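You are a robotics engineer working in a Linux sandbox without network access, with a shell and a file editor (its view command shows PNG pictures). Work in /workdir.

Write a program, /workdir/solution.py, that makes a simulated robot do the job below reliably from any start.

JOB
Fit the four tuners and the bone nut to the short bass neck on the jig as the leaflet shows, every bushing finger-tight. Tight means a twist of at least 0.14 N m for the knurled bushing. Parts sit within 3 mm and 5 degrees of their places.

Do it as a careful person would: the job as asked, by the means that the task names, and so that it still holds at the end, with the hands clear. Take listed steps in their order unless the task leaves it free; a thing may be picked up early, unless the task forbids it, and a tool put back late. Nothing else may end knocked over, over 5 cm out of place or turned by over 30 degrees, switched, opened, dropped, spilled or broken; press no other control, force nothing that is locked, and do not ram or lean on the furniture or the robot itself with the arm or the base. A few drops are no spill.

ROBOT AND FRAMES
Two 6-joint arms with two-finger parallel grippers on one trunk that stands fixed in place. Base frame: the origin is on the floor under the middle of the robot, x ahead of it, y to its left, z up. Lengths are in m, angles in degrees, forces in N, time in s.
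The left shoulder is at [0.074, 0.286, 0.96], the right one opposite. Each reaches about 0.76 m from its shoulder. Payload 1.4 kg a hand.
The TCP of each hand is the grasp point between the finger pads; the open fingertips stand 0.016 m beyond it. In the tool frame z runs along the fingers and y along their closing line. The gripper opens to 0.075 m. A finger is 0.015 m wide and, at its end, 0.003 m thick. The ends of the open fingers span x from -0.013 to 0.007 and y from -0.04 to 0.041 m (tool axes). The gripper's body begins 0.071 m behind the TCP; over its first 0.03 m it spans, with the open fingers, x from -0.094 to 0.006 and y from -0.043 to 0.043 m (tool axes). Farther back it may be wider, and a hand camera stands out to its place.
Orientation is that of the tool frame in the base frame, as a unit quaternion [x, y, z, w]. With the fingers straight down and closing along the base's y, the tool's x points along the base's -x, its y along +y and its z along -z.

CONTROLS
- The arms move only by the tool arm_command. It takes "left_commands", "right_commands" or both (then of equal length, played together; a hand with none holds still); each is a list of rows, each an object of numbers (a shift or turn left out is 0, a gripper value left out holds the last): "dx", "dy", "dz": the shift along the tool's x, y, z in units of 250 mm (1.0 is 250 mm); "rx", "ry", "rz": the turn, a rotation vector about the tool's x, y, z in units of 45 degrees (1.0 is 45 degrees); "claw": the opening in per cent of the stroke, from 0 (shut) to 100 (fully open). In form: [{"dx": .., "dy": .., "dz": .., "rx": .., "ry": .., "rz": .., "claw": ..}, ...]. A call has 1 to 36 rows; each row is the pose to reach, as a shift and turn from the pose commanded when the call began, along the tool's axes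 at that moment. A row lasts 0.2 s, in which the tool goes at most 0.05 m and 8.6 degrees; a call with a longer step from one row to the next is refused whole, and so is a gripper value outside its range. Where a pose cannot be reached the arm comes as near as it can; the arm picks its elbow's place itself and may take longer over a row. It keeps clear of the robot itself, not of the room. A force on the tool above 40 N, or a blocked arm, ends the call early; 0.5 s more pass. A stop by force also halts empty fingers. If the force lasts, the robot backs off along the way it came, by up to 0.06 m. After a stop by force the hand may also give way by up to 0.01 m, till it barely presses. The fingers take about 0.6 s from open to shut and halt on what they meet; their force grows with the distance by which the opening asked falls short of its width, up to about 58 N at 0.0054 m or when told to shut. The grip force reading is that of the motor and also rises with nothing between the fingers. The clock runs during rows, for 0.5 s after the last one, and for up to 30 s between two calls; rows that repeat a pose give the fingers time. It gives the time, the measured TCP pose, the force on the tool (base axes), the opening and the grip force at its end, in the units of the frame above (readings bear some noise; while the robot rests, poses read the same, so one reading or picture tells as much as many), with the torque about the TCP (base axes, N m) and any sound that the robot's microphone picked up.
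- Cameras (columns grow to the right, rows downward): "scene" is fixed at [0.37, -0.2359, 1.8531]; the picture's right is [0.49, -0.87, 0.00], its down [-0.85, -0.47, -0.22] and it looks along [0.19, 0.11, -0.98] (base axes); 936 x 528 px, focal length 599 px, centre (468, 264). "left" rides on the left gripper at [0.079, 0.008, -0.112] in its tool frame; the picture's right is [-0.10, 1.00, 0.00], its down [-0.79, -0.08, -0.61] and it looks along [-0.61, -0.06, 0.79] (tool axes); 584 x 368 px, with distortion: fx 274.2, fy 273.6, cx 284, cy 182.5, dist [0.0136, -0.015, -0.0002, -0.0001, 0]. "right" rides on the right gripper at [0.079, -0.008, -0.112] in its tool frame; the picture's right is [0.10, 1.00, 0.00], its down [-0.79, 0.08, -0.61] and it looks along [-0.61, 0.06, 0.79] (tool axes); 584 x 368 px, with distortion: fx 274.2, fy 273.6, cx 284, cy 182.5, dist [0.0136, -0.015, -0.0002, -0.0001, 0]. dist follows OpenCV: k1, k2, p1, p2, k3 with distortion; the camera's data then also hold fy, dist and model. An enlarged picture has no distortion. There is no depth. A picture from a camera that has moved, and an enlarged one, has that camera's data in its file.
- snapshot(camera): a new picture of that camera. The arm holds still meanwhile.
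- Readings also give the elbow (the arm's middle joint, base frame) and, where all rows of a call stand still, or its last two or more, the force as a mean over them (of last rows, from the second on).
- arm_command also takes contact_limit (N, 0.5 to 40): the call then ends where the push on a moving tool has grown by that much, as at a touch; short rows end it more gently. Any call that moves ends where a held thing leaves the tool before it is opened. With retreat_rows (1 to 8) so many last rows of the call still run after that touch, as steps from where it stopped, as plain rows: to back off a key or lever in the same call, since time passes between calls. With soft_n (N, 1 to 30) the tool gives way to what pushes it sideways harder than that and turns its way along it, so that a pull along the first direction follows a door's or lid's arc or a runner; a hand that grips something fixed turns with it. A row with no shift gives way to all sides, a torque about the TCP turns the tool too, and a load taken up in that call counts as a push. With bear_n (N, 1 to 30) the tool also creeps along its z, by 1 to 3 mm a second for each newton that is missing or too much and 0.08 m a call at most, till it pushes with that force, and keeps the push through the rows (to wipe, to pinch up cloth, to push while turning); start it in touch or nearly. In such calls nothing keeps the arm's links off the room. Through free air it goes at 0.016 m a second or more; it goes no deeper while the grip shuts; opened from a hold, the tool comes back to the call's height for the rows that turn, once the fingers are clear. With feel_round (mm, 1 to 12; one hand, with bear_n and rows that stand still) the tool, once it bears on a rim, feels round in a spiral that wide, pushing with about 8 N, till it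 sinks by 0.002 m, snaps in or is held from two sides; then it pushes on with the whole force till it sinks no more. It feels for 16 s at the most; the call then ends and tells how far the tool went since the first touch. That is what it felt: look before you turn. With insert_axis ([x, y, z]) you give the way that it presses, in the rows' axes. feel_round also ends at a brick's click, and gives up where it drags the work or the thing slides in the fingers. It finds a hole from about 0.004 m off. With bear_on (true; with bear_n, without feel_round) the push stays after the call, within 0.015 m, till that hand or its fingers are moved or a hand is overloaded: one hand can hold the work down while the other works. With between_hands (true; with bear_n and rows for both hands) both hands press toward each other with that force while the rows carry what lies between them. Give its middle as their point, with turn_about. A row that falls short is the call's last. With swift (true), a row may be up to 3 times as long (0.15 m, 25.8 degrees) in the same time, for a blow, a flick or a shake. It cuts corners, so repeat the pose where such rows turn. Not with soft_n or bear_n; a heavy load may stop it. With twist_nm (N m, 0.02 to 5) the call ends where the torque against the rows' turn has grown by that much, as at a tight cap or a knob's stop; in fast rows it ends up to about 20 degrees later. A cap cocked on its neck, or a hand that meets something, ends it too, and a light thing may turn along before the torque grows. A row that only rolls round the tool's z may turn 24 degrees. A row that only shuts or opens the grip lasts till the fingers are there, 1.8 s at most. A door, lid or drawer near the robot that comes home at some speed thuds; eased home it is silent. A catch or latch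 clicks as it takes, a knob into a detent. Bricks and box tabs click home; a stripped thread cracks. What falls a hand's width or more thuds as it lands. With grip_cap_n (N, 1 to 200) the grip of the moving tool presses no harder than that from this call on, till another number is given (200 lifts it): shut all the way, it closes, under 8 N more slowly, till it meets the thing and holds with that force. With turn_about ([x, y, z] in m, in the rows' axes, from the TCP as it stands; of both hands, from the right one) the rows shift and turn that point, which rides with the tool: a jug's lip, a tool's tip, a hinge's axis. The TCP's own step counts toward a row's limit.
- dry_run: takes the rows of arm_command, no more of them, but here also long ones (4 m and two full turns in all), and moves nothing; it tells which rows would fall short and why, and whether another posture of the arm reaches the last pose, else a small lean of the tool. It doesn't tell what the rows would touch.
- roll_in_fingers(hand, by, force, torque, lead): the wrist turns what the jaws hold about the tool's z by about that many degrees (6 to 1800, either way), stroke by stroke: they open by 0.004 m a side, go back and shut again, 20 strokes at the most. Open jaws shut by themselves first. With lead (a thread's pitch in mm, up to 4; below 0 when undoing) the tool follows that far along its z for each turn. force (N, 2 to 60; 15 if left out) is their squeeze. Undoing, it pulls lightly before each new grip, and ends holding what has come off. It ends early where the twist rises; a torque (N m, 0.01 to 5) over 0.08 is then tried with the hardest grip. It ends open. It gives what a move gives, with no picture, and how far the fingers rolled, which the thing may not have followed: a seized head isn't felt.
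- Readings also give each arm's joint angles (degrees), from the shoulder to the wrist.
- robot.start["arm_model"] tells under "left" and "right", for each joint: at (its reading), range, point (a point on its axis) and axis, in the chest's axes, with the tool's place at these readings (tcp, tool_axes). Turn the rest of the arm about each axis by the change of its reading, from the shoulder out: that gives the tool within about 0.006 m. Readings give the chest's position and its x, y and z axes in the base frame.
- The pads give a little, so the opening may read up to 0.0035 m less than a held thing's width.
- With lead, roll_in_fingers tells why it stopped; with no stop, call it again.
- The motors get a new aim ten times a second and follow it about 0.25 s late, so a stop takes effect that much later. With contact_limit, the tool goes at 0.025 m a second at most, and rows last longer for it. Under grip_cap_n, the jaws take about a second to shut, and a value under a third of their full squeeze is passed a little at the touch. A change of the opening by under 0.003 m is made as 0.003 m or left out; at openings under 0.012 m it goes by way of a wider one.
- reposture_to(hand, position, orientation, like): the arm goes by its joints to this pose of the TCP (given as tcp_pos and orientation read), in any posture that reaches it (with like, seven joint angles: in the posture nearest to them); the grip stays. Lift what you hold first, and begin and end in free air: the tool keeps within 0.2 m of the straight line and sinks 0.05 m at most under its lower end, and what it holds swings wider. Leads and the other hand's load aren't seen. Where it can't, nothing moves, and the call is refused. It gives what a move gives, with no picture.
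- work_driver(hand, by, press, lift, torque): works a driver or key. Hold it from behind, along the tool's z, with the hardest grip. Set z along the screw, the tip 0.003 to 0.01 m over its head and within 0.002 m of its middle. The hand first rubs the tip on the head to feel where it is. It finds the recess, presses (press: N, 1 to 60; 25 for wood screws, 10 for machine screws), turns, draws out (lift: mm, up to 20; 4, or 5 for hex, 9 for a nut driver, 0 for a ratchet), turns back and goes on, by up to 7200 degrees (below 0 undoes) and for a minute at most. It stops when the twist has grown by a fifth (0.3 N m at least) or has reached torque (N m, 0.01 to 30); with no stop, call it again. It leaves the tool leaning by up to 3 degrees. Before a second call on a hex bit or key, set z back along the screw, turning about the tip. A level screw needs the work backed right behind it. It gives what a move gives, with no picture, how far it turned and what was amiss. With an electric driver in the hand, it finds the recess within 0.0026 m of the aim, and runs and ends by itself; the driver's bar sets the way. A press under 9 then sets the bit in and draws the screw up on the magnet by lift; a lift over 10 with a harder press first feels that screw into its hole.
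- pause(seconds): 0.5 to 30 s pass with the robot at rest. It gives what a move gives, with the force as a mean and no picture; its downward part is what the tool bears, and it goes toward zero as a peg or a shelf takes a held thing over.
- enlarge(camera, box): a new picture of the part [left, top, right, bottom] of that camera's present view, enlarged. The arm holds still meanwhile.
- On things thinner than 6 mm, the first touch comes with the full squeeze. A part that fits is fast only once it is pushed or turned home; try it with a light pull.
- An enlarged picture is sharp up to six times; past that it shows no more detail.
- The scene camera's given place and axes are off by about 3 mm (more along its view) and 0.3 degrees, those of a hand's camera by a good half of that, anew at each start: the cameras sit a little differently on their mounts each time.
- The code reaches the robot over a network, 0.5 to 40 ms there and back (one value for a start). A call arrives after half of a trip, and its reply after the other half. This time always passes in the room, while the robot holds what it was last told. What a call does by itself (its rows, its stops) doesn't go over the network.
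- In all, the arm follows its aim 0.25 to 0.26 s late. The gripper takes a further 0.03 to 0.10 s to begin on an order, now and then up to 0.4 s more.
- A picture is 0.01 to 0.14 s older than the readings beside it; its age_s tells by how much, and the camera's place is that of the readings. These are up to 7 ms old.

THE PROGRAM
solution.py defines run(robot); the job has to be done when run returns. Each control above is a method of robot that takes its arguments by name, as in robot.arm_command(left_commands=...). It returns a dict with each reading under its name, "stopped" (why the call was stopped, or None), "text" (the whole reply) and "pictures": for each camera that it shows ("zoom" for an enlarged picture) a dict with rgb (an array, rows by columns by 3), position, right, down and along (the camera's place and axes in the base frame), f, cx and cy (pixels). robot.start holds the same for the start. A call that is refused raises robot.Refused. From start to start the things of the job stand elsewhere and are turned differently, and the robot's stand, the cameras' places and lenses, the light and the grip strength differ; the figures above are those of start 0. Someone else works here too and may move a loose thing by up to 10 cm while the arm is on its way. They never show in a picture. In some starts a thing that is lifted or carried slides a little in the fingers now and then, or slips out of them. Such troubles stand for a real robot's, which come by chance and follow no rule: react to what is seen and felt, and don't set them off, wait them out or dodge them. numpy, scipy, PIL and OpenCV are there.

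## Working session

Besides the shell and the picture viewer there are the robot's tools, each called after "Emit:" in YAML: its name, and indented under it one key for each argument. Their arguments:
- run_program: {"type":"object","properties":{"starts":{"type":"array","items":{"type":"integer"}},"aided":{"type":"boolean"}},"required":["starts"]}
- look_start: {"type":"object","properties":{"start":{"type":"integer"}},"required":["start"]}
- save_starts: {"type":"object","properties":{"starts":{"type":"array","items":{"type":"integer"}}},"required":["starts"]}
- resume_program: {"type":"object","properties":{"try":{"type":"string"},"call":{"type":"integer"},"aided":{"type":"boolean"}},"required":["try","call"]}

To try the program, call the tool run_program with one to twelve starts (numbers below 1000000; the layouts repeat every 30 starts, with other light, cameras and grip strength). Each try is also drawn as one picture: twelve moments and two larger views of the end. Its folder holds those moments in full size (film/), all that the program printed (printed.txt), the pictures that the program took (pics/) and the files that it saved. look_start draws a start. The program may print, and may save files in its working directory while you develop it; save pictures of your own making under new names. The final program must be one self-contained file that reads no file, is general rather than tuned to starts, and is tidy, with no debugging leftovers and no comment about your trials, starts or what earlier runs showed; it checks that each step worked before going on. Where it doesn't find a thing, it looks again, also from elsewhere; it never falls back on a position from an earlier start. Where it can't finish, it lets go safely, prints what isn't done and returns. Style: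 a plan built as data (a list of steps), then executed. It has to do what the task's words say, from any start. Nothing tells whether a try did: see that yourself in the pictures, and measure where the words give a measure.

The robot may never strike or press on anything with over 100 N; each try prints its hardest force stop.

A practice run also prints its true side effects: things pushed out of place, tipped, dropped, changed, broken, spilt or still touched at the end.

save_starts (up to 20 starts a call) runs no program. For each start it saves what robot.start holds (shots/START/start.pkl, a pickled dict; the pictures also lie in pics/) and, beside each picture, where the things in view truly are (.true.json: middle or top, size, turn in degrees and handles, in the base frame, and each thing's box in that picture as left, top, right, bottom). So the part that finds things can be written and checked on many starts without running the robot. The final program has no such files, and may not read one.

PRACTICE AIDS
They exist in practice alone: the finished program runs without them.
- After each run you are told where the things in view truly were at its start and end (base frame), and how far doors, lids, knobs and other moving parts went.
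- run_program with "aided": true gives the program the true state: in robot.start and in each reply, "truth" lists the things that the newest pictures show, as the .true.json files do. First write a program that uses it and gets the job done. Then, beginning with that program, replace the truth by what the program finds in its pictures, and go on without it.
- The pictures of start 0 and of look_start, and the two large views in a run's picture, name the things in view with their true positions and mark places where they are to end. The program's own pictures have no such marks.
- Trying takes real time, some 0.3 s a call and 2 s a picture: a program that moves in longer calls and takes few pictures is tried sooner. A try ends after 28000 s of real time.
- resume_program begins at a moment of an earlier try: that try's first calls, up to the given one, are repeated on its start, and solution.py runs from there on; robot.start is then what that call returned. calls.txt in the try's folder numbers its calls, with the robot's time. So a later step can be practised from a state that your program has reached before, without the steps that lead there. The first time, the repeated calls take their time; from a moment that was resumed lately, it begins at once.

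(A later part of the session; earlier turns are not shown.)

```bash
cd /workdir; cat src/40_cell.py
```

```text
# ---------------------------------------------------------------- the bench and what is on it

WORK_AREA = np.array([(0.28, -0.68), (0.80, 0.66)])

# For each kind: how many there are, the height of its top, the hues in which it stands out,
# the headings to try, and the share of its edges that has to be seen.
SEARCH = {
    "jig": (1, 22, [(-1, 0, 0)], range(-12, 13, 3), 0.5),
    "neck": (1, 24, [(0.8, 0.55, -0.3)], range(-42, 43, 3), 0.5),
    "rest": (1, 6, [(-0.6, -0.6, -0.4)], range(-45, 46, 3), 0.5),
    "tuner": (4, 12, [(-0.3, 0.2, 0.9)], range(0, 360, 10), 0.5),
    "nut": (1, NUT_HIGH, [(0, 0.4, 0.9)], range(0, 180, 10), 0.5),
    "bushing": (4, BUSHING_HIGH, [(0.6, 0.3, -0.75), (0.35, 0, -1), (0.7, 0.7, 0)], [0], 0.6),
    "washer": (4, WASHER_THICK, [(-0.6, -0.4, -0.1)], [0], 0.5),
}


def hand_pose(place, yaw, lean):
    """A hand with a level closing line whose fingers lean from straight down toward a heading."""
    return shift(*place) @ turn("z", yaw) @ turn("y", 180 - lean)


class Cell:
    """The robot with its arms, the loose things, and those that have been fitted."""

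    def __init__(self, robot):
        self.robot, self.arms = robot, [Arm(robot, "left"), Arm(robot, "right")]
        self.loose, self.fitted, self.walls, self.scene = [], {}, [], None

    @property
    def things(self):
        return self.loose + list(self.fitted.values())

    @property
    def jig(self):
        return self.fitted["jig", 0]

    def loose_part(self, kind, goal):
        parts = [part for part in self.loose if part.kind == kind]
        if not parts:
            raise Setback(f"no loose {kind} is to be seen")
        return min(parts, key=lambda part: np.linalg.norm(part.place - goal[:3, 3]))

    def relief(self, margin, without=None):
        return Relief([thing for thing in self.things + self.walls if thing is not without], margin)

    # ---- from above

    def enlarged(self, left, top, width, height):
        reply = self.robot.enlarge(camera="scene", box=[left, top, left + width, top + height])
        return reply["pictures"]["zoom"]

    def panorama(self):
        """The whole view of the scene camera, three times as sharp."""
        self.scene = self.scene or View(self.robot.snapshot(camera="scene")["pictures"]["scene"])
        width, height = (self.scene.size // 3).tolist()
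        tiles = [[self.enlarged(j * width, i * height, width, height) for j in range(3)] for i in range(3)]
        return View(dict(tiles[0][0], rgb=np.vstack([np.hstack([t["rgb"] for t in row]) for row in tiles])))

    def close_up(self, place):
        size = self.scene.size // 6
        corner = np.clip(self.scene.project(place) - size / 2, 0, self.scene.size - size).astype(int)
        return View(self.enlarged(*corner.tolist(), *size.tolist()))

    def find(self, view, kind, count, region=WORK_AREA):
        """The loose things of a kind that a picture shows, apart from those that are known."""
        _, top, hues, yaws, least = SEARCH[kind]
        model = Thing("tuner from above" if kind == "tuner" else kind, standing(0, 0))
        taken = Relief([t for t in self.things if (kind, t.kind) != ("washer", "rest")], 0.005)
        free_turn = len(yaws) > 1
        span = 0.6 * DEG * (yaws[1] - yaws[0]) if free_turn else 0
        found = []
        for hue in hues:
            poses = [(pose, score) for pose, score in likely_poses(view, model, top, hue, yaws, region)
                     if taken.headroom(np.array([(*pose[:2, 3], BENCH + MM)])) > 0]
            for pose, score in poses[:2 * count + 2]:
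                thing = Thing(model.kind, pose)
                moves = grid(thing.place, np.eye(3), (0.003, 0.003, 0, 0, 0, span), (MM, MM, 0, 0, 0, span / 3))
                fit = best_fit([view], [thing], self.things + [GROUND], thing.place,
                               spread(5, 0, 0, 5 * free_turn), moves, 1.5, 2)
                if fit.quality > least:
                    found.append((score * fit.quality, Thing(kind, fit.move @ pose)))
        chosen = []
        for _, thing in sorted(found, key=lambda entry: -entry[0]):
            if len(chosen) < count and all(np.linalg.norm(thing.place - t.place) > 0.018 for t in chosen):
                chosen.append(thing)
        return chosen

    def seated_washers(self, view, rest):
        """The washers that lie in their seats on the rest's ridge."""
        seats = [Thing("washer", rest.pose @ shift(0, -SEAT_PITCH * MM * i, RIDGE * MM)) for i in range(4)]
        fits = [Fit([view], [seat], [rest, GROUND], seat.place, spread(1.5, 0, 0, 0), (2, 1.5)) for seat in seats]
        return [seat.moved(fit.move) for seat, fit in zip(seats, fits) if fit.quality > 0.3]

    def survey(self):
        """Finds all loose things anew, with the arms out of the way."""
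        for arm in self.arms:
            self.park(arm)
        view, self.loose = self.panorama(), []
        for kind, (count, *_) in SEARCH.items():
            count -= sum(thing.kind == kind for thing in self.things)
            found = self.find(view, kind, count) if count > 0 else []
            if kind == "rest" and found:
                found += self.seated_washers(view, found[0])
            if kind != "jig":
                self.loose += found
            elif found:
                self.fitted["jig", 0] = found[0]
            elif count:
                raise Setback("the jig is not to be seen")
        if not self.walls:
            rightmost = min(thing.skin()[:, 1].min() for thing in self.things)
            self.walls = [Thing("rear", self.jig.pose), Thing("side", standing(self.jig.place[0], rightmost - 0.05))]

    # ---- from the hands

    def hand_view(self, arm):
        view = View(self.robot.snapshot(camera=arm.name)["pictures"][arm.name])
        if arm.mount is None:
            tool = chain(arm.side, arm.q)[0]
            fingers = hand_parts(tool, arm.width)
            moves = grid(tool[:3, 3], view.pose[:3, :3], (0.004, 0.004, 0, 0, 0, 0), (MM,) * 6)
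            fit = best_fit([view], fingers, [], view.pose[:3, 3], spread(1.2, 1.2, 0.15, 0.15), moves)
            arm.mount = inverse(tool) @ inverse(fit.move) @ view.pose
        return view

    def look(self, arm, anchors=None):
        """Learns where a hand is from what its camera shows of the anchors (of all things, if none are named)."""
        view = self.hand_view(arm)
        view.pose, slope, doubt = arm.eye()
        eye, axes = view.pose[:3, 3], view.pose[:3, :3]
        hand = hand_parts(arm.pose(), arm.width) + [arm.held] * bool(arm.held) + [GROUND]
        sight = np.sqrt(np.trace(doubt[3:, 3:]) / 3 + np.trace(doubt[:3, :3]) / 3 / 0.15 ** 2)
        for span in (min(4 * sight, 7.2 * DEG), 7.2 * DEG):
            moves = grid(eye, axes, (0, 0, 0, span, span, 0.6 * span), np.array([0, 0, 0, 0.6, 0.6, 1.5]) * DEG)
            fit = best_fit([view], self.things, hand, eye, doubt + np.diag(spread(2, 2, 0.5, 0.5) ** 2), moves, 2.5)
            if fit.quality > 0.38:
                break
            if arm.held and fit.count < 150:
                return view
        else:
            raise Setback(f"the {arm.name} camera does not show what it should")
        anchors = anchors or self.things
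        others = [thing.moved(fit.move) for thing in self.things if thing not in anchors]
        fit = Fit([view], anchors, others + hand, eye, spread(10, 10, 3, 3), (3, 1.5), fit.move)
        arm.learn(slope, gap(inverse(fit.move) @ view.pose, view.pose), fit.information)
        view.pose = arm.pose() @ arm.mount
        return view

    def refit(self, arm, views, things, sigma, least=0.3):
        """Corrects the pose of some things that move as one, and tells what share of their edges is seen."""
        others = [t for t in self.things if t not in things] + hand_parts(arm.pose(), arm.width) + [GROUND]
        pivot = apply(arm.pose(), PAD) if arm.held in things else things[0].skin().mean(0)
        fit = best_fit(views, things, others, pivot, sigma, scatter(pivot, sigma))
        if fit.quality > least:
            for thing in things:
                thing.pose = fit.move @ thing.pose
            if arm.held in things:
                arm.grip = inverse(arm.pose()) @ arm.held.pose
        return fit.quality

    # ---- getting about

    @staticmethod
    def waypoints(arm, start, end):
        """Postures that keep a wide swing from bulging out: folded up, or on the straight line."""
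        if min(start[0], end[0]) < FOLDED[0] + 10 < max(start[0], end[0]):
            return [np.r_[max(start[0], end[0]), FOLDED[1:]]]
        if abs(start[0] - end[0]) < 20:
            return []
        middle = arm.pose((start + end) / 2)
        middle[:3, 3] = (arm.pose(start) + arm.pose(end))[:3, 3] / 2
        return [np.clip(arm.solve(middle), *LIMITS)]

    def travel(self, arm, goal, **options):
        """Takes an arm to a posture, no higher over the things than it must go."""
        relief, points = self.relief(0.012), hand_skin(STROKE)
        if arm.held:
            points = np.vstack([points, apply(inverse(arm.pose()), arm.held.skin())])
        heights = [arm.pose(q)[2, 3] for q in (arm.q, goal)]
        for level in min(heights) + np.arange(0, 0.2, 0.015):
            ends = [np.clip(arm.lifted(q, max(level - z, 0)), *LIMITS) for q, z in zip((arm.q, goal), heights)]
            path = [ends[0], *self.waypoints(arm, *ends), ends[1]]
            postures = np.concatenate([np.linspace(a, b, 20) for a, b in zip(path, path[1:])])
            if all(relief.headroom(apply(arm.pose(q), points)) > 0.012 for q in postures):
                return arm.follow(path + [goal], **options)
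        raise Setback(f"the {arm.name} arm has no clear way")

    def park(self, arm):
        if arm.aim is None:
            arm.reposture(FOLDED)
        elif np.abs(arm.q - FOLDED).max() > 5:
            self.travel(arm, FOLDED)

    def take_turn(self, arm):
        """Parks the other arm; an arm that has not worked yet first looks round to learn its errors."""
        self.park(self.arms[arm is self.arms[0]])
        if arm.mount is not None:
            return True
        toward = apply(self.jig.pose, (-0.1, -0.25 - 0.15 * arm.side, 0)) - shoulder(arm.side)
        bearing = np.arctan2(toward[1], toward[0]) / DEG
        for radius, height, yaw, lean in ((0.38, 0.15, 0, 5), (0.46, 0.14, 30, 30), (0.5, 0.13, -25, 40)):
            place = apply(standing(*shoulder(arm.side)[:2], bearing), (radius, 0, height))
            self.travel(arm, arm.solve(hand_pose(place, bearing + yaw, lean)), width=STROKE, hold=4)
            self.look(arm)
```

```bash
cd /workdir; cat src/50_grips.py src/60_moves.py
```

```text
# ---------------------------------------------------------------- choosing how to take a part

YAW_STEP = 6
YAWS, LEANS = np.arange(0, 360, YAW_STEP), np.arange(0, 70, 4)


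def pinch(yaw, lean, corner, back=0.0):
    """The hand's pose in a part's frame, with the pads on its upright axis, or back from it."""
    height = corner + 4 * (np.sin(lean * DEG) + np.cos(lean * DEG))
    return turn("z", yaw) @ hand_pose((-back * MM, 0, height * MM), 0, lean) @ shift(*-PAD)


@dataclasses.dataclass
class Hold:
    """A way to hold a part; lengths are in mm."""
    width: float            # between the pads
    opening: float          # of the fingers on their way to it
    release: float          # of the fingers as they leave it in its place; 0 if it cannot be fitted so
    force: float            # of the grip
    corners: tuple = ()     # heights of the fingers' lowest corner above its base
    tilt: float = 0.0       # how far it may lean when it is fitted
    yaws: tuple = tuple(YAWS)
    backs: tuple = (0.0,)   # how far the pads may stay back from its axis

    @property
    def squares(self):
        """Whether the pads meet flat faces, and so turn the part square to them."""
        return len(self.yaws) < len(YAWS)

    @property
    def grips(self):
        return np.array(list(itertools.product(LEANS, self.corners, self.backs)))


HOLDS = {
    "tuner": [Hold(11.8, 34, 30, 40, (20, 25))],
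    "washer": [Hold(24.0, 50, 36, 20, (-3.5,), 16), Hold(24.0, 44, 36, 20, (0.6,), 16)],
    "bushing": [Hold(20.3, 40, 34, 20, (2.0,), 12)],
    "nut": [Hold(4.8, 24, 18, 30, (5.7, 7.0), 12, (0, 180)), Hold(38.0, 52, 0, 20, (1.2,), 0, (90, 270), (0, 4, 5))],
}
MASS = {"tuner": 0.06, "neck": 0.42}
PERIOD = {"tuner": 360, "nut": 180}


def strain(q):
    """The cost of a posture near the joints' limits."""
    if room(q) < 1:
        return np.inf
    margins = np.minimum(q - LIMITS[0], LIMITS[1] - q)
    return np.sum((1 - margins / np.array([15, 15, 24, 15, 20, 15])).clip(0) ** 2 * 4)


@dataclasses.dataclass
class Leg:
    """One carry: the grip in the part's frame, where the part goes, and how much it then leans."""
    cost: float
    arm: Arm = None
    hold: Hold = None
    grip: np.ndarray = None
    goal: np.ndarray = None
    tilt: float = 0.0
    last: bool = True


class Planner:
    """Finds a grip with which an arm can take a part and fit it, or else a place to set it down first."""

    def __init__(self, cell, part):
        self.cell, self.part = cell, part
        self.reliefs = [cell.relief(margin, part) for margin in (0.002, 0.006, 0.012)]
        self.alike = range(0, len(YAWS), PERIOD.get(part.kind, YAW_STEP) // YAW_STEP)

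    def costs(self, arm, pose, hold, opening):
        """The cost of each heading and grip of the hand for the part at that pose."""
        costs = np.full((len(YAWS), len(hold.grips)), np.inf)
        if np.linalg.norm((pose[:3, 3] - shoulder(arm.side))[:2]) > 0.77:
            return costs
        opened, closed = hand_skin(opening * MM), hand_skin(hold.width * MM)
        for yaw, (j, (lean, corner, back)) in itertools.product(hold.yaws, enumerate(hold.grips)):
            hand = pose @ pinch(yaw, lean, corner, back)
            if room(joints_for(arm.side, hand)) > -10:
                cost = strain(arm.solve(hand, 1))
                if cost < np.inf:
                    points = apply(hand, opened)
                    tight = [relief.headroom(points) < 0.5 * MM for relief in self.reliefs]
                    blocked = tight[0] or self.reliefs[0].headroom(apply(hand, closed)) < 0.5 * MM
                    cost += np.inf if blocked else 1.5 * tight[1] + 0.4 * tight[2]
                costs[yaw // YAW_STEP, j] = cost + 0.01 * lean + 0.1 * (corner - hold.corners[0] + back)
        return costs

    @staticmethod
    def pair(start, end, hold, tilt):
        """For each turn of the part between two tables: the least cost, and the entries that give it."""
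        lean, corner, back = np.abs(hold.grips[:, None] - hold.grips).T
        change = np.where((lean <= tilt) & (corner + back == 0), 1.5 * lean / max(tilt, 1), np.inf)
        best = []
        for turned in range(len(YAWS)):
            total = start[:, :, None] + change + np.roll(end, -turned, 0)[:, None]
            best.append((total.min(), *np.unravel_index(total.argmin(), total.shape)))
        return best

    def spots(self, *arms):
        """Free places on the bench, the likeliest for a handover between those arms first."""
        jig = self.cell.jig.place
        x, y = np.meshgrid(np.arange(-0.265, -0.07, 0.01) + jig[0], np.arange(-0.4, jig[1] + 0.13, 0.01))
        places = np.stack([x.ravel(), y.ravel(), np.full(x.size, BENCH)], 1)
        relief = self.reliefs[0]
        free = MM * cv2.distanceTransform(np.uint8(relief.heights == 0), cv2.DIST_L2, 3)[tuple(relief.cells(places).T)]
        rank = 0.1 * np.linalg.norm(places - self.part.place, axis=1) - free.clip(0, 0.045) + 9 * (free < 0.022)
        for arm in arms:
            rank += (np.linalg.norm((places - shoulder(arm.side))[:, :2], axis=1) - 0.48).clip(0)
        for _ in range(8):
            place = places[rank.argmin()]
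            rank[np.linalg.norm(places - place, axis=1) < 0.05] = 99
            yield standing(*place[:2])

    def direct(self, goal, hold, takes):
        """The best carry straight to the goal."""
        best = Leg(np.inf)
        for arm, take in zip(self.cell.arms, takes):
            pairs = self.pair(take, self.costs(arm, goal, hold, hold.release), hold, hold.tilt)
            for turned in self.alike:
                cost, i, j, k = pairs[turned]
                if cost < best.cost:
                    best = Leg(cost, arm, hold, pinch(YAWS[i], *hold.grips[j]), goal @ turn("z", YAWS[turned]),
                               hold.grips[k, 0] - hold.grips[j, 0])
        return best

    def staged(self, goal, hold, takes, best):
        """A carry to a place on the bench from which the part can be fitted, if that beats the best so far."""
        arms, then = self.cell.arms, [other for other in HOLDS[self.part.kind] if other.release][-1]
        fits = [self.costs(arm, goal, then, then.release) for arm in arms]
        first, second = (int(np.argmin([table.min() for table in tables])) for tables in (takes, fits))
        least = takes[first].min() + fits[second].min() + 3.0
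        for spot in self.spots(arms[first], arms[second]):
            if best.cost <= least + 1.2:
                break
            down, up = self.costs(arms[first], spot, hold, hold.opening), self.costs(arms[second], spot, then, then.opening)
            back = np.array(self.pair(fits[second], up, then, then.tilt))[:, 0]
            for turned, (cost, i, j, _) in enumerate(self.pair(takes[first], down, hold, 0)):
                cost += np.roll(back, -turned)[self.alike].min() + 3.0
                pose = spot @ turn("z", YAWS[turned])
                if cost < best.cost and self.reliefs[1].headroom(Thing(self.part.kind, pose).skin()) > -MM:
                    best = Leg(cost, arms[first], hold, pinch(YAWS[i], *hold.grips[j]), pose, 0, False)
        return best

    def leg(self, goal):
        """The next carry that brings the part toward its goal."""
        for hold in HOLDS[self.part.kind]:
            takes = [self.costs(arm, self.part.pose, hold, hold.opening) for arm in self.cell.arms]
            best = self.direct(goal, hold, takes) if hold.release else Leg(np.inf)
            if best.cost > 4.2:
                best = self.staged(goal, hold, takes, best)
            if best.cost < np.inf:
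                return best
        raise Setback(f"no arm can take the {self.part.kind} where it has to go")
# ---------------------------------------------------------------- taking and placing

HOVER = 0.006


def locate(cell, arm, part):
    """Corrects a loose part's pose from the hand's camera; a washer on the rest goes with the rest."""
    rest = [t for t in cell.loose if t.kind == "rest" or (t.kind == "washer" and t.place[2] > BENCH + 0.01)]
    sigma = spread(3, 0, 0, 1 if part in rest else 4 * (part.kind in PERIOD))
    return cell.refit(arm, [cell.look(arm)], rest if part in rest else [part], sigma) > 0.3


def shut(arm, hold):
    """Closes the fingers and tells whether they are as far apart as the part is wide."""
    arm.fingers(max(hold.width - 7, 0) * MM, 6, grip_cap_n=hold.force)
    return -3.5 < arm.width / MM - hold.width < 1.5


def take(cell, part, leg):
    """Closes the fingers on a loose part and lifts it."""
    arm, grip = leg.arm, leg.grip

    def above(height):
        return arm.lifted(arm.solve(part.pose @ grip), height)

    cell.travel(arm, above(0.045), width=leg.hold.opening * MM)
    if not locate(cell, arm, part):
        raise Setback(f"the {part.kind} is not where it was")
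    arm.settle(arm.pose(above(0.045)), spread(2.5, 10, 2, 2))
    arm.rise(apply(part.pose @ grip, PAD)[2] + 0.004 - apply(arm.pose(), PAD)[2])
    locate(cell, arm, part)
    if arm.settle(part.pose @ grip, spread(1.2, 0.9, 1.5, 1.5)) == TRIMS:
        raise Setback(f"the hand does not get to the {part.kind}")
    if not shut(arm, leg.hold):
        raise Setback(f"the fingers missed the {part.kind}")
    if leg.hold.squares:
        part.pose = motion(np.r_[0, 0, 0, np.cross((part.pose @ grip)[:3, 1], arm.pose()[:3, 1])], part.place) @ part.pose
    cell.loose.remove(part)
    arm.hold(part, MASS.get(part.kind, 0.0))
    arm.rise(0.02)


def inspect(cell, arm, anchors=None):
    """Looks where the hand is, and how the part sits in it."""
    part = arm.held
    if not arm.holding():
        raise Setback(f"the {part.kind} has slipped out of the fingers")
    views, sigma = [cell.look(arm, anchors)], spread(1, 2, 2, 3 * (part.kind == "tuner"))
    if cell.refit(arm, views, [part], sigma) < 0.3:
        cell.refit(arm, views, [part], 3 * sigma, 0.45)


def hand_for(arm, leg, height, lead=0.0):
    """The hand's pose that has the held part that high over its goal, and further out by lead."""
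    across = (leg.goal @ leg.grip)[:3, 1]
    outward = (leg.goal[:3, 3] - shoulder(arm.side)) * [1, 1, 0]
    move = np.r_[lead * outward / np.linalg.norm(outward) + [0, 0, height], -leg.tilt * DEG * across]
    return motion(move, leg.goal[:3, 3]) @ leg.goal @ inverse(arm.grip)


def over_goal(arm, leg):
    return arm.held.place[2] - leg.goal[2, 3]


def line_up(cell, arm, leg, entry, tolerance, lead=0.0):
    """Looks and trims till a press will take the held part through its place's entry, that high over the goal."""
    for wider in (1, 1.2, 1.4, 1.6):
        inspect(cell, arm, list(cell.fitted.values()))
        if not arm.settle(hand_for(arm, leg, entry, lead), wider * tolerance, arm.grip[:3, 3], HOVER):
            return


def insert(cell, arm, leg, entry, depth, tolerance, leads=(0.3, -0.7, 1.3, -1.7, 2.3, -2.7)):
    """Carries the held part over its place and presses it in through the entry, by that depth."""
    cell.travel(arm, arm.lifted(arm.solve(hand_for(arm, leg, entry)), 0.024))
    for lead in leads:
        line_up(cell, arm, leg, entry, tolerance, lead * MM)
        arm.press(over_goal(arm, leg) - entry + depth, 0.004)
        inspect(cell, arm, list(cell.fitted.values()))
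        if over_goal(arm, leg) < entry - 0.55 * depth:
            return
        arm.rise(0.008)
    raise Setback(f"the {arm.held.kind} does not go into its place")


def let_go(arm, width):
    arm.load = NO_LOAD
    arm.send([arm.aim_for(arm.q, 0)], hold=1)
    arm.fingers(width * MM)
    part, arm.held = arm.held, None
    return part


def leave_fitted(cell, leg, index, pose, height):
    """Lets go of the held part in its place and lifts the hand off it."""
    part = let_go(leg.arm, leg.hold.release)
    part.pose, cell.fitted[part.kind, index] = pose, part
    leg.arm.rise(height)


def confirm(cell, arm, key, sigma):
    """Looks whether a part that has been let go sits in its place; if not, it counts as lost."""
    part = cell.fitted.pop(key)
    place = part.pose
    quality = cell.refit(arm, [cell.look(arm, list(cell.fitted.values()))], [part], sigma)
    off = gap(part.pose, place)
    if quality < 0.35 or np.linalg.norm(off[:3]) > 0.003 or np.linalg.norm(off[3:]) > 3 * DEG:
        raise Setback(f"the {part.kind} does not sit in its place")
    part.pose, cell.fitted[key] = place, part


def set_down(cell, arm, goal):
    """Puts the held part down, upright, at a free place."""
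    cell.travel(arm, arm.lifted(arm.solve(goal @ inverse(arm.grip)), 0.02))
    with contextlib.suppress(Setback):
        inspect(cell, arm)
    arm.settle(goal @ inverse(arm.grip), spread(2, 15, 2, 4), arm.grip[:3, 3], 0.015, 4)
    arm.press(arm.held.place[2] - goal[2, 3], 0.002)
    part = let_go(arm, arm.width / MM + 16)
    part.pose = standing(*part.place[:2], heading(part.pose), goal[2, 3] - BENCH)
    cell.loose.append(part)
    arm.rise(0.035)


def fetch(cell, kind, goal):
    """Has an arm take a loose part of that kind, in a grip with which it can be fitted at the goal."""
    part = cell.loose_part(kind, goal)
    for _ in range(4):
        leg = Planner(cell, part).leg(goal)
        if not cell.take_turn(leg.arm):
            leg = Planner(cell, part).leg(goal)
            cell.take_turn(leg.arm)
        take(cell, part, leg)
        if leg.last:
            return leg.arm, leg
        set_down(cell, leg.arm, leg.goal)
    raise Setback(f"no grip was found for the {kind}")


def on_post(cell, index, height):
    return cell.jig.pose @ shift(0, -PITCH * MM * index, height * MM)


def fit_tuner(cell, index):
    arm, leg = fetch(cell, "tuner", on_post(cell, index, BOARD))
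    insert(cell, arm, leg, (RIM - BOARD) * MM, (RIM - BOARD) * MM, spread(0.75, 3.5, 1.5, 1.2))
    leave_fitted(cell, leg, index, leg.goal, 0.04)
    confirm(cell, arm, ("tuner", index), spread(1, 1, 1, 2))
```

```bash
cd /workdir; cat src/65_neck.py src/70_rings.py src/90_plan.py
```

```text
# ---------------------------------------------------------------- the neck

NECK_MIDDLE = np.array([NECK_AXIS - 1, -297.0, 16.0]) * MM
HEAD_MIDDLE = np.array([0.0, -1.5 * PITCH, HEAD_BACK]) * MM
OVER_TIPS, OVER_THREADS = ((BOARD + top - CORK_TOP - HEAD_BACK) * MM for top in (POST_TOP, THREAD_TOP))


def neck_pinch(y, cant, lean):
    """The hand's pose on the neck, in its frame, and the width between the pads (mm).

    The closing line is canted, so that the far pad bears on the fretboard's edge and the near
    pad under the round back; the hand leans along the neck.
    """
    c, s = np.cos(cant * DEG), np.sin(cant * DEG)
    width = half_width(y) * c + (FRETBOARD - SLOT_FLOOR) * s + np.hypot(half_width(y) * c, 22 * s)
    edge = shift((NECK_AXIS + half_width(y)) * MM, y * MM, FRETBOARD * MM) @ turn("y", -cant)
    depth = 6 + 0.4 * max(0, 20 - cant)
    return edge @ shift(-width / 2 * MM) @ pinch(np.copysign(90, lean), abs(lean), -depth), width


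def neck_over(seat, height, roll=0.0, pitch=0.0):
    """The neck with its head that high over the seat, and rolled and pitched about the head."""
    return seat @ shift(*HEAD_MIDDLE) @ shift(z=height) @ turn("y", -roll) @ turn("x", pitch) @ shift(*-HEAD_MIDDLE)


def neck_leg(cell, neck, seat):
    """The best grip for the neck; where the arm falls short, the neck is carried rolled a little."""
    around, own = cell.relief(0.003, neck), Relief([neck], 0.004)
    best = Leg(np.inf)
    for arm, y, cant, lean in itertools.product(cell.arms, range(-330, -265, 15), range(0, 29, 2), range(-45, 50, 10)):
        grip, width = neck_pinch(y, cant, lean)
        hand, skin = neck.pose @ grip, hand_skin(round(width + 10) * MM)
        cost = ((y - NECK_MIDDLE[1] / MM) / 30) ** 2 + (cant / 22) ** 2 + (lean / 50) ** 2
        if cost > best.cost or room(joints_for(arm.side, hand)) < -10:
            continue
        if around.headroom(apply(hand, skin)) < MM or own.headroom(apply(hand, skin[skin[:, 2] < -0.05])) < MM:
            continue
        cost += strain(arm.solve(hand, 1)) + strain(arm.solve(shift(z=0.07) @ hand, 1))
        for roll in range(0, 15, 2):
            hands = [neck_over(seat, height, roll) @ grip for height in (OVER_TIPS + 0.01, OVER_THREADS * (roll > 2))]
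            total = cost + (roll / 6) ** 2 + sum(strain(arm.solve(hand, 1)) for hand in hands) / 2
            if total < best.cost and around.headroom(apply(hands[1], skin)) > MM:
                best = Leg(total, arm, Hold(width - 0.5, width + 12, width + 14, 200), grip, seat, roll)
    if best.cost == np.inf:
        raise Setback("no arm can take the neck to the jig")
    return best


def take_neck(cell, neck, leg):
    arm, inward = leg.arm, leg.grip[:3, 2] * [1, 0, 1]

    def short_of_grip(distance):
        return neck.pose @ shift(*(-distance * inward / np.linalg.norm(inward))) @ leg.grip

    cell.travel(arm, arm.solve(short_of_grip(0.05)), width=leg.hold.opening * MM)
    if cell.refit(arm, [cell.look(arm)], [neck], spread(1, 0, 0, 0.2)) < 0.3:
        raise Setback("the neck is not where it was")
    arm.line(short_of_grip(0.025))
    arm.settle(short_of_grip(0.025), spread(2, 3, 2, 2))
    arm.line(short_of_grip(0.003))
    cell.look(arm)
    arm.settle(short_of_grip(0), spread(1.5, 1, 1.5, 1.2))
    arm.fingers(0, 6, grip_cap_n=200)
    if abs(arm.width / MM - leg.hold.width + 1) > 4:
        raise Setback("the fingers missed the neck")
    cell.loose.remove(neck)
    arm.hold(neck, MASS["neck"], NECK_MIDDLE)


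def inspect_neck(cell, arm, sigma=spread(1, 1.5, 1, 0.4)):
    """Looks how the neck lies in the fingers, and tells how high its head is over its seat."""
    views = [cell.look(arm), cell.close_up(apply(arm.held.pose, HEAD_MIDDLE))]
    if cell.refit(arm, views, [arm.held], sigma) < 0.3:
        raise Setback("the neck is not seen in the fingers")
    return apply(arm.held.pose, HEAD_MIDDLE)[2] - BENCH - (CORK_TOP + HEAD_BACK) * MM


def thread_neck(cell, arm, leg):
    """Starts the head's holes on the four posts."""
    for _ in range(4):
        for wider in (1, 1.1, 1.2, 1.4, 1.6):
            inspect_neck(cell, arm)
            entry = neck_over(leg.goal, OVER_TIPS, leg.tilt, 1.0) @ inverse(arm.grip)
            if not arm.settle(entry, wider * spread(0.9, 5, 1.5, 0.5), apply(arm.grip, HEAD_MIDDLE), 0.01, 5):
                break
        arm.press(apply(arm.held.pose, HEAD_MIDDLE)[2] - apply(entry @ arm.grip, HEAD_MIDDLE)[2] + 0.013)
        if inspect_neck(cell, arm) < OVER_TIPS - 0.005:
            return
        arm.rise(0.02)
    raise Setback("the neck does not go over the posts")


def leave_neck(arm, leg):
    """Opens the fingers and draws them off the neck the way they came."""
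    inward = arm.pose()[:3, 2] * [1, 0, 1]
    let_go(arm, leg.hold.release)
    arm.line(shift(*(-0.05 * inward / np.linalg.norm(inward))) @ arm.pose())


def fit_neck(cell, _):
    seat = cell.jig.pose @ shift(z=CORK_TOP * MM)
    neck = cell.loose_part("neck", seat)
    leg = neck_leg(cell, neck, seat)
    if not cell.take_turn(leg.arm):
        leg = neck_leg(cell, neck, seat)
        cell.take_turn(leg.arm)
    arm, lying = leg.arm, neck.pose
    take_neck(cell, neck, leg)
    for height in (0.025, CORK_TOP * MM + OVER_TIPS + 0.02):
        arm.line(shift(z=height) @ lying @ inverse(arm.grip))
        inspect_neck(cell, arm, spread(2, 3, 3, 1))
    arm.line(neck_over(seat, OVER_TIPS + 0.022, leg.tilt, 1.0) @ inverse(arm.grip))
    thread_neck(cell, arm, leg)
    if leg.tilt <= 2:
        arm.rise(-inspect_neck(cell, arm), pace=0.2)
        inspect_neck(cell, arm)
    leave_neck(arm, leg)
    neck.pose, cell.fitted["neck", 0] = seat, neck
    with contextlib.suppress(Setback):
        cell.look(arm)
# ---------------------------------------------------------------- washers, bushings and the nut

FACE, TIPS, THREADS = CORK_TOP + HEAD_FACE, BOARD + POST_TOP, BOARD + THREAD_TOP
BUSHING_START, BUSHING_HOME = THREADS - 2.5, FACE + WASHER_THICK
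KNURL, TIGHT = HOLDS["bushing"][0], 0.14


def thread_on(cell, kind, index, height):
    """Takes a ring and lowers it over a post, down to that height."""
    arm, leg = fetch(cell, kind, on_post(cell, index, height))
    insert(cell, arm, leg, (TIPS - height) * MM, 0.006, spread(0.9, 3.5, 2.5, 4))
    arm.settle(hand_for(arm, leg, (THREADS - height) * MM), spread(0.7, 4, 3, 5), arm.grip[:3, 3], 0.004, 3)
    arm.press(over_goal(arm, leg), 0.002)
    return leg


def fit_washer(cell, index):
    leg = thread_on(cell, "washer", index, FACE + 5)
    leave_fitted(cell, leg, index, on_post(cell, index, FACE), 0.03)
    confirm(cell, leg.arm, ("washer", index), spread(0.3, 4, 1, 0))


def fit_bushing(cell, index):
    leg = thread_on(cell, "bushing", index, BUSHING_START)
    leave_fitted(cell, leg, index, on_post(cell, index, BUSHING_START), 0.025)
    confirm(cell, leg.arm, ("bushing", index), spread(0.3, 4, 1, 0))


def sweep(cell, arm, bushing):
    """The lean and the headings of the widest clockwise swing round a bushing; it has to begin at ease."""
    costs = np.roll(Planner(cell, bushing).costs(arm, bushing.pose, KNURL, KNURL.release), len(YAWS) // 2, 0)
    swings = [(0, 0, 0, 0)]
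    for (lean, *_), column in zip(KNURL.grips, costs.T):
        for free, run in itertools.groupby(zip(YAWS[::-1] - 180, column[::-1]), lambda entry: entry[1] < 3.5):
            run = np.array(list(itertools.dropwhile(lambda entry: entry[1] > 2.7, run)))
            if free and len(run):
                swings.append((len(run) - run[:, 1].mean(), lean, run[0, 0], run[-1, 0]))
    return max(swings)


class Spanner:
    """Turns a bushing stroke by stroke, with the leaning hand swinging round the post."""

    SHORT = 5

    def __init__(self, cell, index):
        self.cell, self.bushing, self.trim = cell, cell.fitted["bushing", index], np.zeros(3)
        self.home = on_post(cell, index, BUSHING_HOME)
        swings = {arm: sweep(cell, arm, self.bushing) for arm in cell.arms}
        self.arm = max(swings, key=swings.get)
        _, lean, first, last = swings[self.arm]
        self.angle = first - last
        if self.angle < 30:
            raise Setback("no arm has room to turn the bushing")
        self.grips = [pinch(yaw, lean, KNURL.corners[0]) for yaw in np.linspace(first, last, int(self.angle / 7.2) + 2)]

    @property
    def height(self):
        """How high the bushing stands over the washer."""
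        return self.bushing.place[2] - self.home[2, 3]

    def look(self):
        anchors = [thing for thing in self.cell.fitted.values() if thing is not self.bushing]
        view = self.cell.look(self.arm, anchors)
        others = anchors + hand_parts(self.arm.pose(), self.arm.width) + [GROUND]
        guesses = [Thing("bushing", shift(z=z) @ self.home) for z in np.arange(0, 0.0075, MM)]
        fits = {guess: Fit([view], [guess], others, guess.place, spread(0.3, 2, 0.3, 0), (3, 1.5)) for guess in guesses}
        best = max(fits, key=lambda guess: fits[guess].quality)
        if fits[best].quality > 0.35:
            self.bushing.pose = shift(z=best.moved(fits[best].move).place[2] - self.home[2, 3]) @ self.home

    def swing(self, grips, trim=(0, 0, 0), **options):
        self.arm.follow([self.arm.solve(shift(*trim) @ self.bushing.pose @ grip) for grip in grips], **options)

    def straddle(self):
        """Lowers the open fingers round the bushing, in the middle of the swing."""
        arm, grip = self.arm, self.grips[len(self.grips) // 2]
        self.cell.take_turn(arm)
        self.cell.travel(arm, arm.lifted(arm.solve(self.bushing.pose @ grip), 0.028), width=KNURL.release * MM)
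        self.look()
        arm.settle(shift(z=0.028) @ self.bushing.pose @ grip, spread(2.5, 10, 2, 3))
        arm.rise(apply(self.bushing.pose @ grip, PAD)[2] + 0.002 - apply(arm.pose(), PAD)[2])

    def swing_back(self):
        """Opens and goes back to the first grip; each miss there trims the swings that follow."""
        turns = [np.linalg.norm(gap(self.bushing.pose @ grip, self.arm.pose())[3:]) for grip in self.grips]
        grips = self.grips[max(np.argmin(turns) - 1, 0)::-1]
        for _ in range(5):
            self.swing(grips, self.trim, width=KNURL.release * MM, wait=2)
            self.look()
            miss = self.arm.miss(self.bushing.pose @ self.grips[0], PAD)[0][:3]
            near = np.abs(miss).max() < 0.003
            self.trim = np.clip(self.trim + (0.4 if near else 0.8) * miss, -0.01, 0.01)
            if near:
                return
            grips = self.grips[1:3] + self.grips[3::-1]
        raise Setback("the fingers do not get round the bushing")

    def stroke(self, force, length=None):
        """Swings clockwise with that grip; tells the twist felt at the end, or None if the fingers came off."""
        self.swing_back()
        width = (KNURL.width - 7 if force else KNURL.release) * MM
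        try:
            self.swing(self.grips[1:length], width=width, wait=3, grip_cap_n=force or KNURL.force)
        except Halt:
            return None
        if force and self.arm.width < (KNURL.width - 3.5) * MM:
            return None
        return self.arm.moment[2] + np.cross(self.arm.pose()[:3, 3] - self.bushing.place, self.arm.force)[2]

    def is_tight(self, idle):
        """Short strokes with the hardest grip, till the bushing has twice borne the twist or runs freely."""
        twists = []
        while len(twists) < 8:
            twist = self.stroke(200, self.SHORT)
            twists.append(0.6 * TIGHT if twist is None else twist - idle)
            if sum(twist > 1.2 * TIGHT for twist in twists) == 2 or max(twists) < 0.5 * TIGHT:
                break
        return sum(twist > 1.2 * TIGHT for twist in twists) == 2


def tighten(cell, index):
    """Runs a bushing down with long, light strokes and makes it tight with short, hard ones."""
    spanner = Spanner(cell, index)
    spanner.straddle()
    idle, tight = spanner.stroke(0, spanner.SHORT) or 0.0, False
    for _ in range(6 + int(3000 / spanner.angle)):
        free = spanner.stroke(KNURL.force) is not None
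        spanner.bushing.pose = shift(z=-min(spanner.angle / 360 * MM, max(spanner.height, 0))) @ spanner.bushing.pose
        tight = (spanner.height < 0.3 * MM or not free) and spanner.is_tight(idle)
        if tight:
            break
    spanner.arm.fingers(KNURL.release * MM)
    spanner.arm.rise(0.028)
    spanner.arm.find_aim()
    spanner.look()
    if not tight or spanner.height > 1.2 * MM:
        raise Setback("the bushing is not tight on its washer")


def nut_from_above(cell):
    """The nut as the scene camera shows it in or at its slot, measured from the neck."""
    for arm in cell.arms:
        cell.park(arm)
    nut, neck = cell.fitted["nut", 0], cell.fitted["neck", 0]
    view, others = cell.close_up(nut.place), [t for t in cell.things if t not in (nut, neck)] + [GROUND]
    view.pose = inverse(Fit([view], [neck], others + [nut], nut.place, spread(2, 0, 0, 0.5), (10, 6, 3, 2)).move) @ view.pose
    moves = grid(nut.place, nut.pose[:3, :3], (0.012, 0.004, 0, 0, 0, 0), (0.5 * MM,) * 6)
    fit = best_fit([view], [nut], others + [neck], nut.place, spread(6, 0, 0, 2), moves, 2.5)
    return nut.moved(fit.move) if fit.quality > 0.3 else None


def fit_nut(cell, _):
    slot = cell.fitted["neck", 0].pose @ shift(NECK_AXIS * MM, SLOT * MM, SLOT_FLOOR * MM)
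    depth, tolerance = (FRETBOARD - SLOT_FLOOR) * MM, np.array([1.0 * MM, 0.4 * MM, 3.5 * MM, 2 * DEG, 2 * DEG, DEG])
    for _ in range(3):
        arm, leg = fetch(cell, "nut", slot)
        insert(cell, arm, leg, depth, depth, tolerance, [2.0] * 6)
        leave_fitted(cell, leg, 0, leg.goal, 0.02)
        nut = nut_from_above(cell)
        if nut and (np.abs(nut.place - slot[:3, 3])[:2] < (1.9 * MM, 1.3 * MM)).all():
            return
        del cell.fitted["nut", 0]
        if not nut:
            break
        cell.loose.append(nut)
    raise Setback("the nut does not sit in its place")
# ---------------------------------------------------------------- the plan

Step = collections.namedtuple("Step", "name action index")
POSTS = range(4)
PLAN = ([Step(f"tuner {i + 1} in its pocket", fit_tuner, i) for i in POSTS]
        + [Step("the neck over the posts", fit_neck, 0)]
        + [Step(f"washer {i + 1} on its post", fit_washer, i) for i in POSTS]
        + [step for i in POSTS for step in (Step(f"bushing {i + 1} on its post", fit_bushing, i),
                                            Step(f"bushing {i + 1} tight", tighten, i))]
        + [Step("the nut in its slot", fit_nut, 0)])
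TRIES = 5


def stand_down(cell, arm):
    """Frees a hand after a setback: what it still holds goes back where it came from."""
    if arm.aim is not None and arm.holding():
        set_down(cell, arm, arm.taken_from)
    elif arm.aim is not None and np.abs(arm.q - FOLDED).max() > 5:
        let_go(arm, min(arm.width / MM + 12, STROKE / MM))
        arm.rise(0.05)
    if arm.aim is not None:
        arm.find_aim()
    cell.park(arm)


def carry_out(cell, step):
    """Does a step; after each setback the hands are freed and everything is looked for anew."""
    for attempt in range(TRIES):
        try:
            if attempt or not cell.fitted:
                for arm in cell.arms:
                    stand_down(cell, arm)
                cell.survey()
            step.action(cell, step.index)
            return True
        except (Setback, cell.robot.Refused) as trouble:
            print(f"{step.name}: {trouble}")
    return False


def run(robot):
    cell = Cell(robot)
    left = list(itertools.dropwhile(lambda step: carry_out(cell, step), PLAN))
    for arm in cell.arms:
        with contextlib.suppress(Setback, robot.Refused):
            stand_down(cell, arm)
    print("Not done: " + "; ".join(step.name for step in left) if left else "The job is done.")
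```

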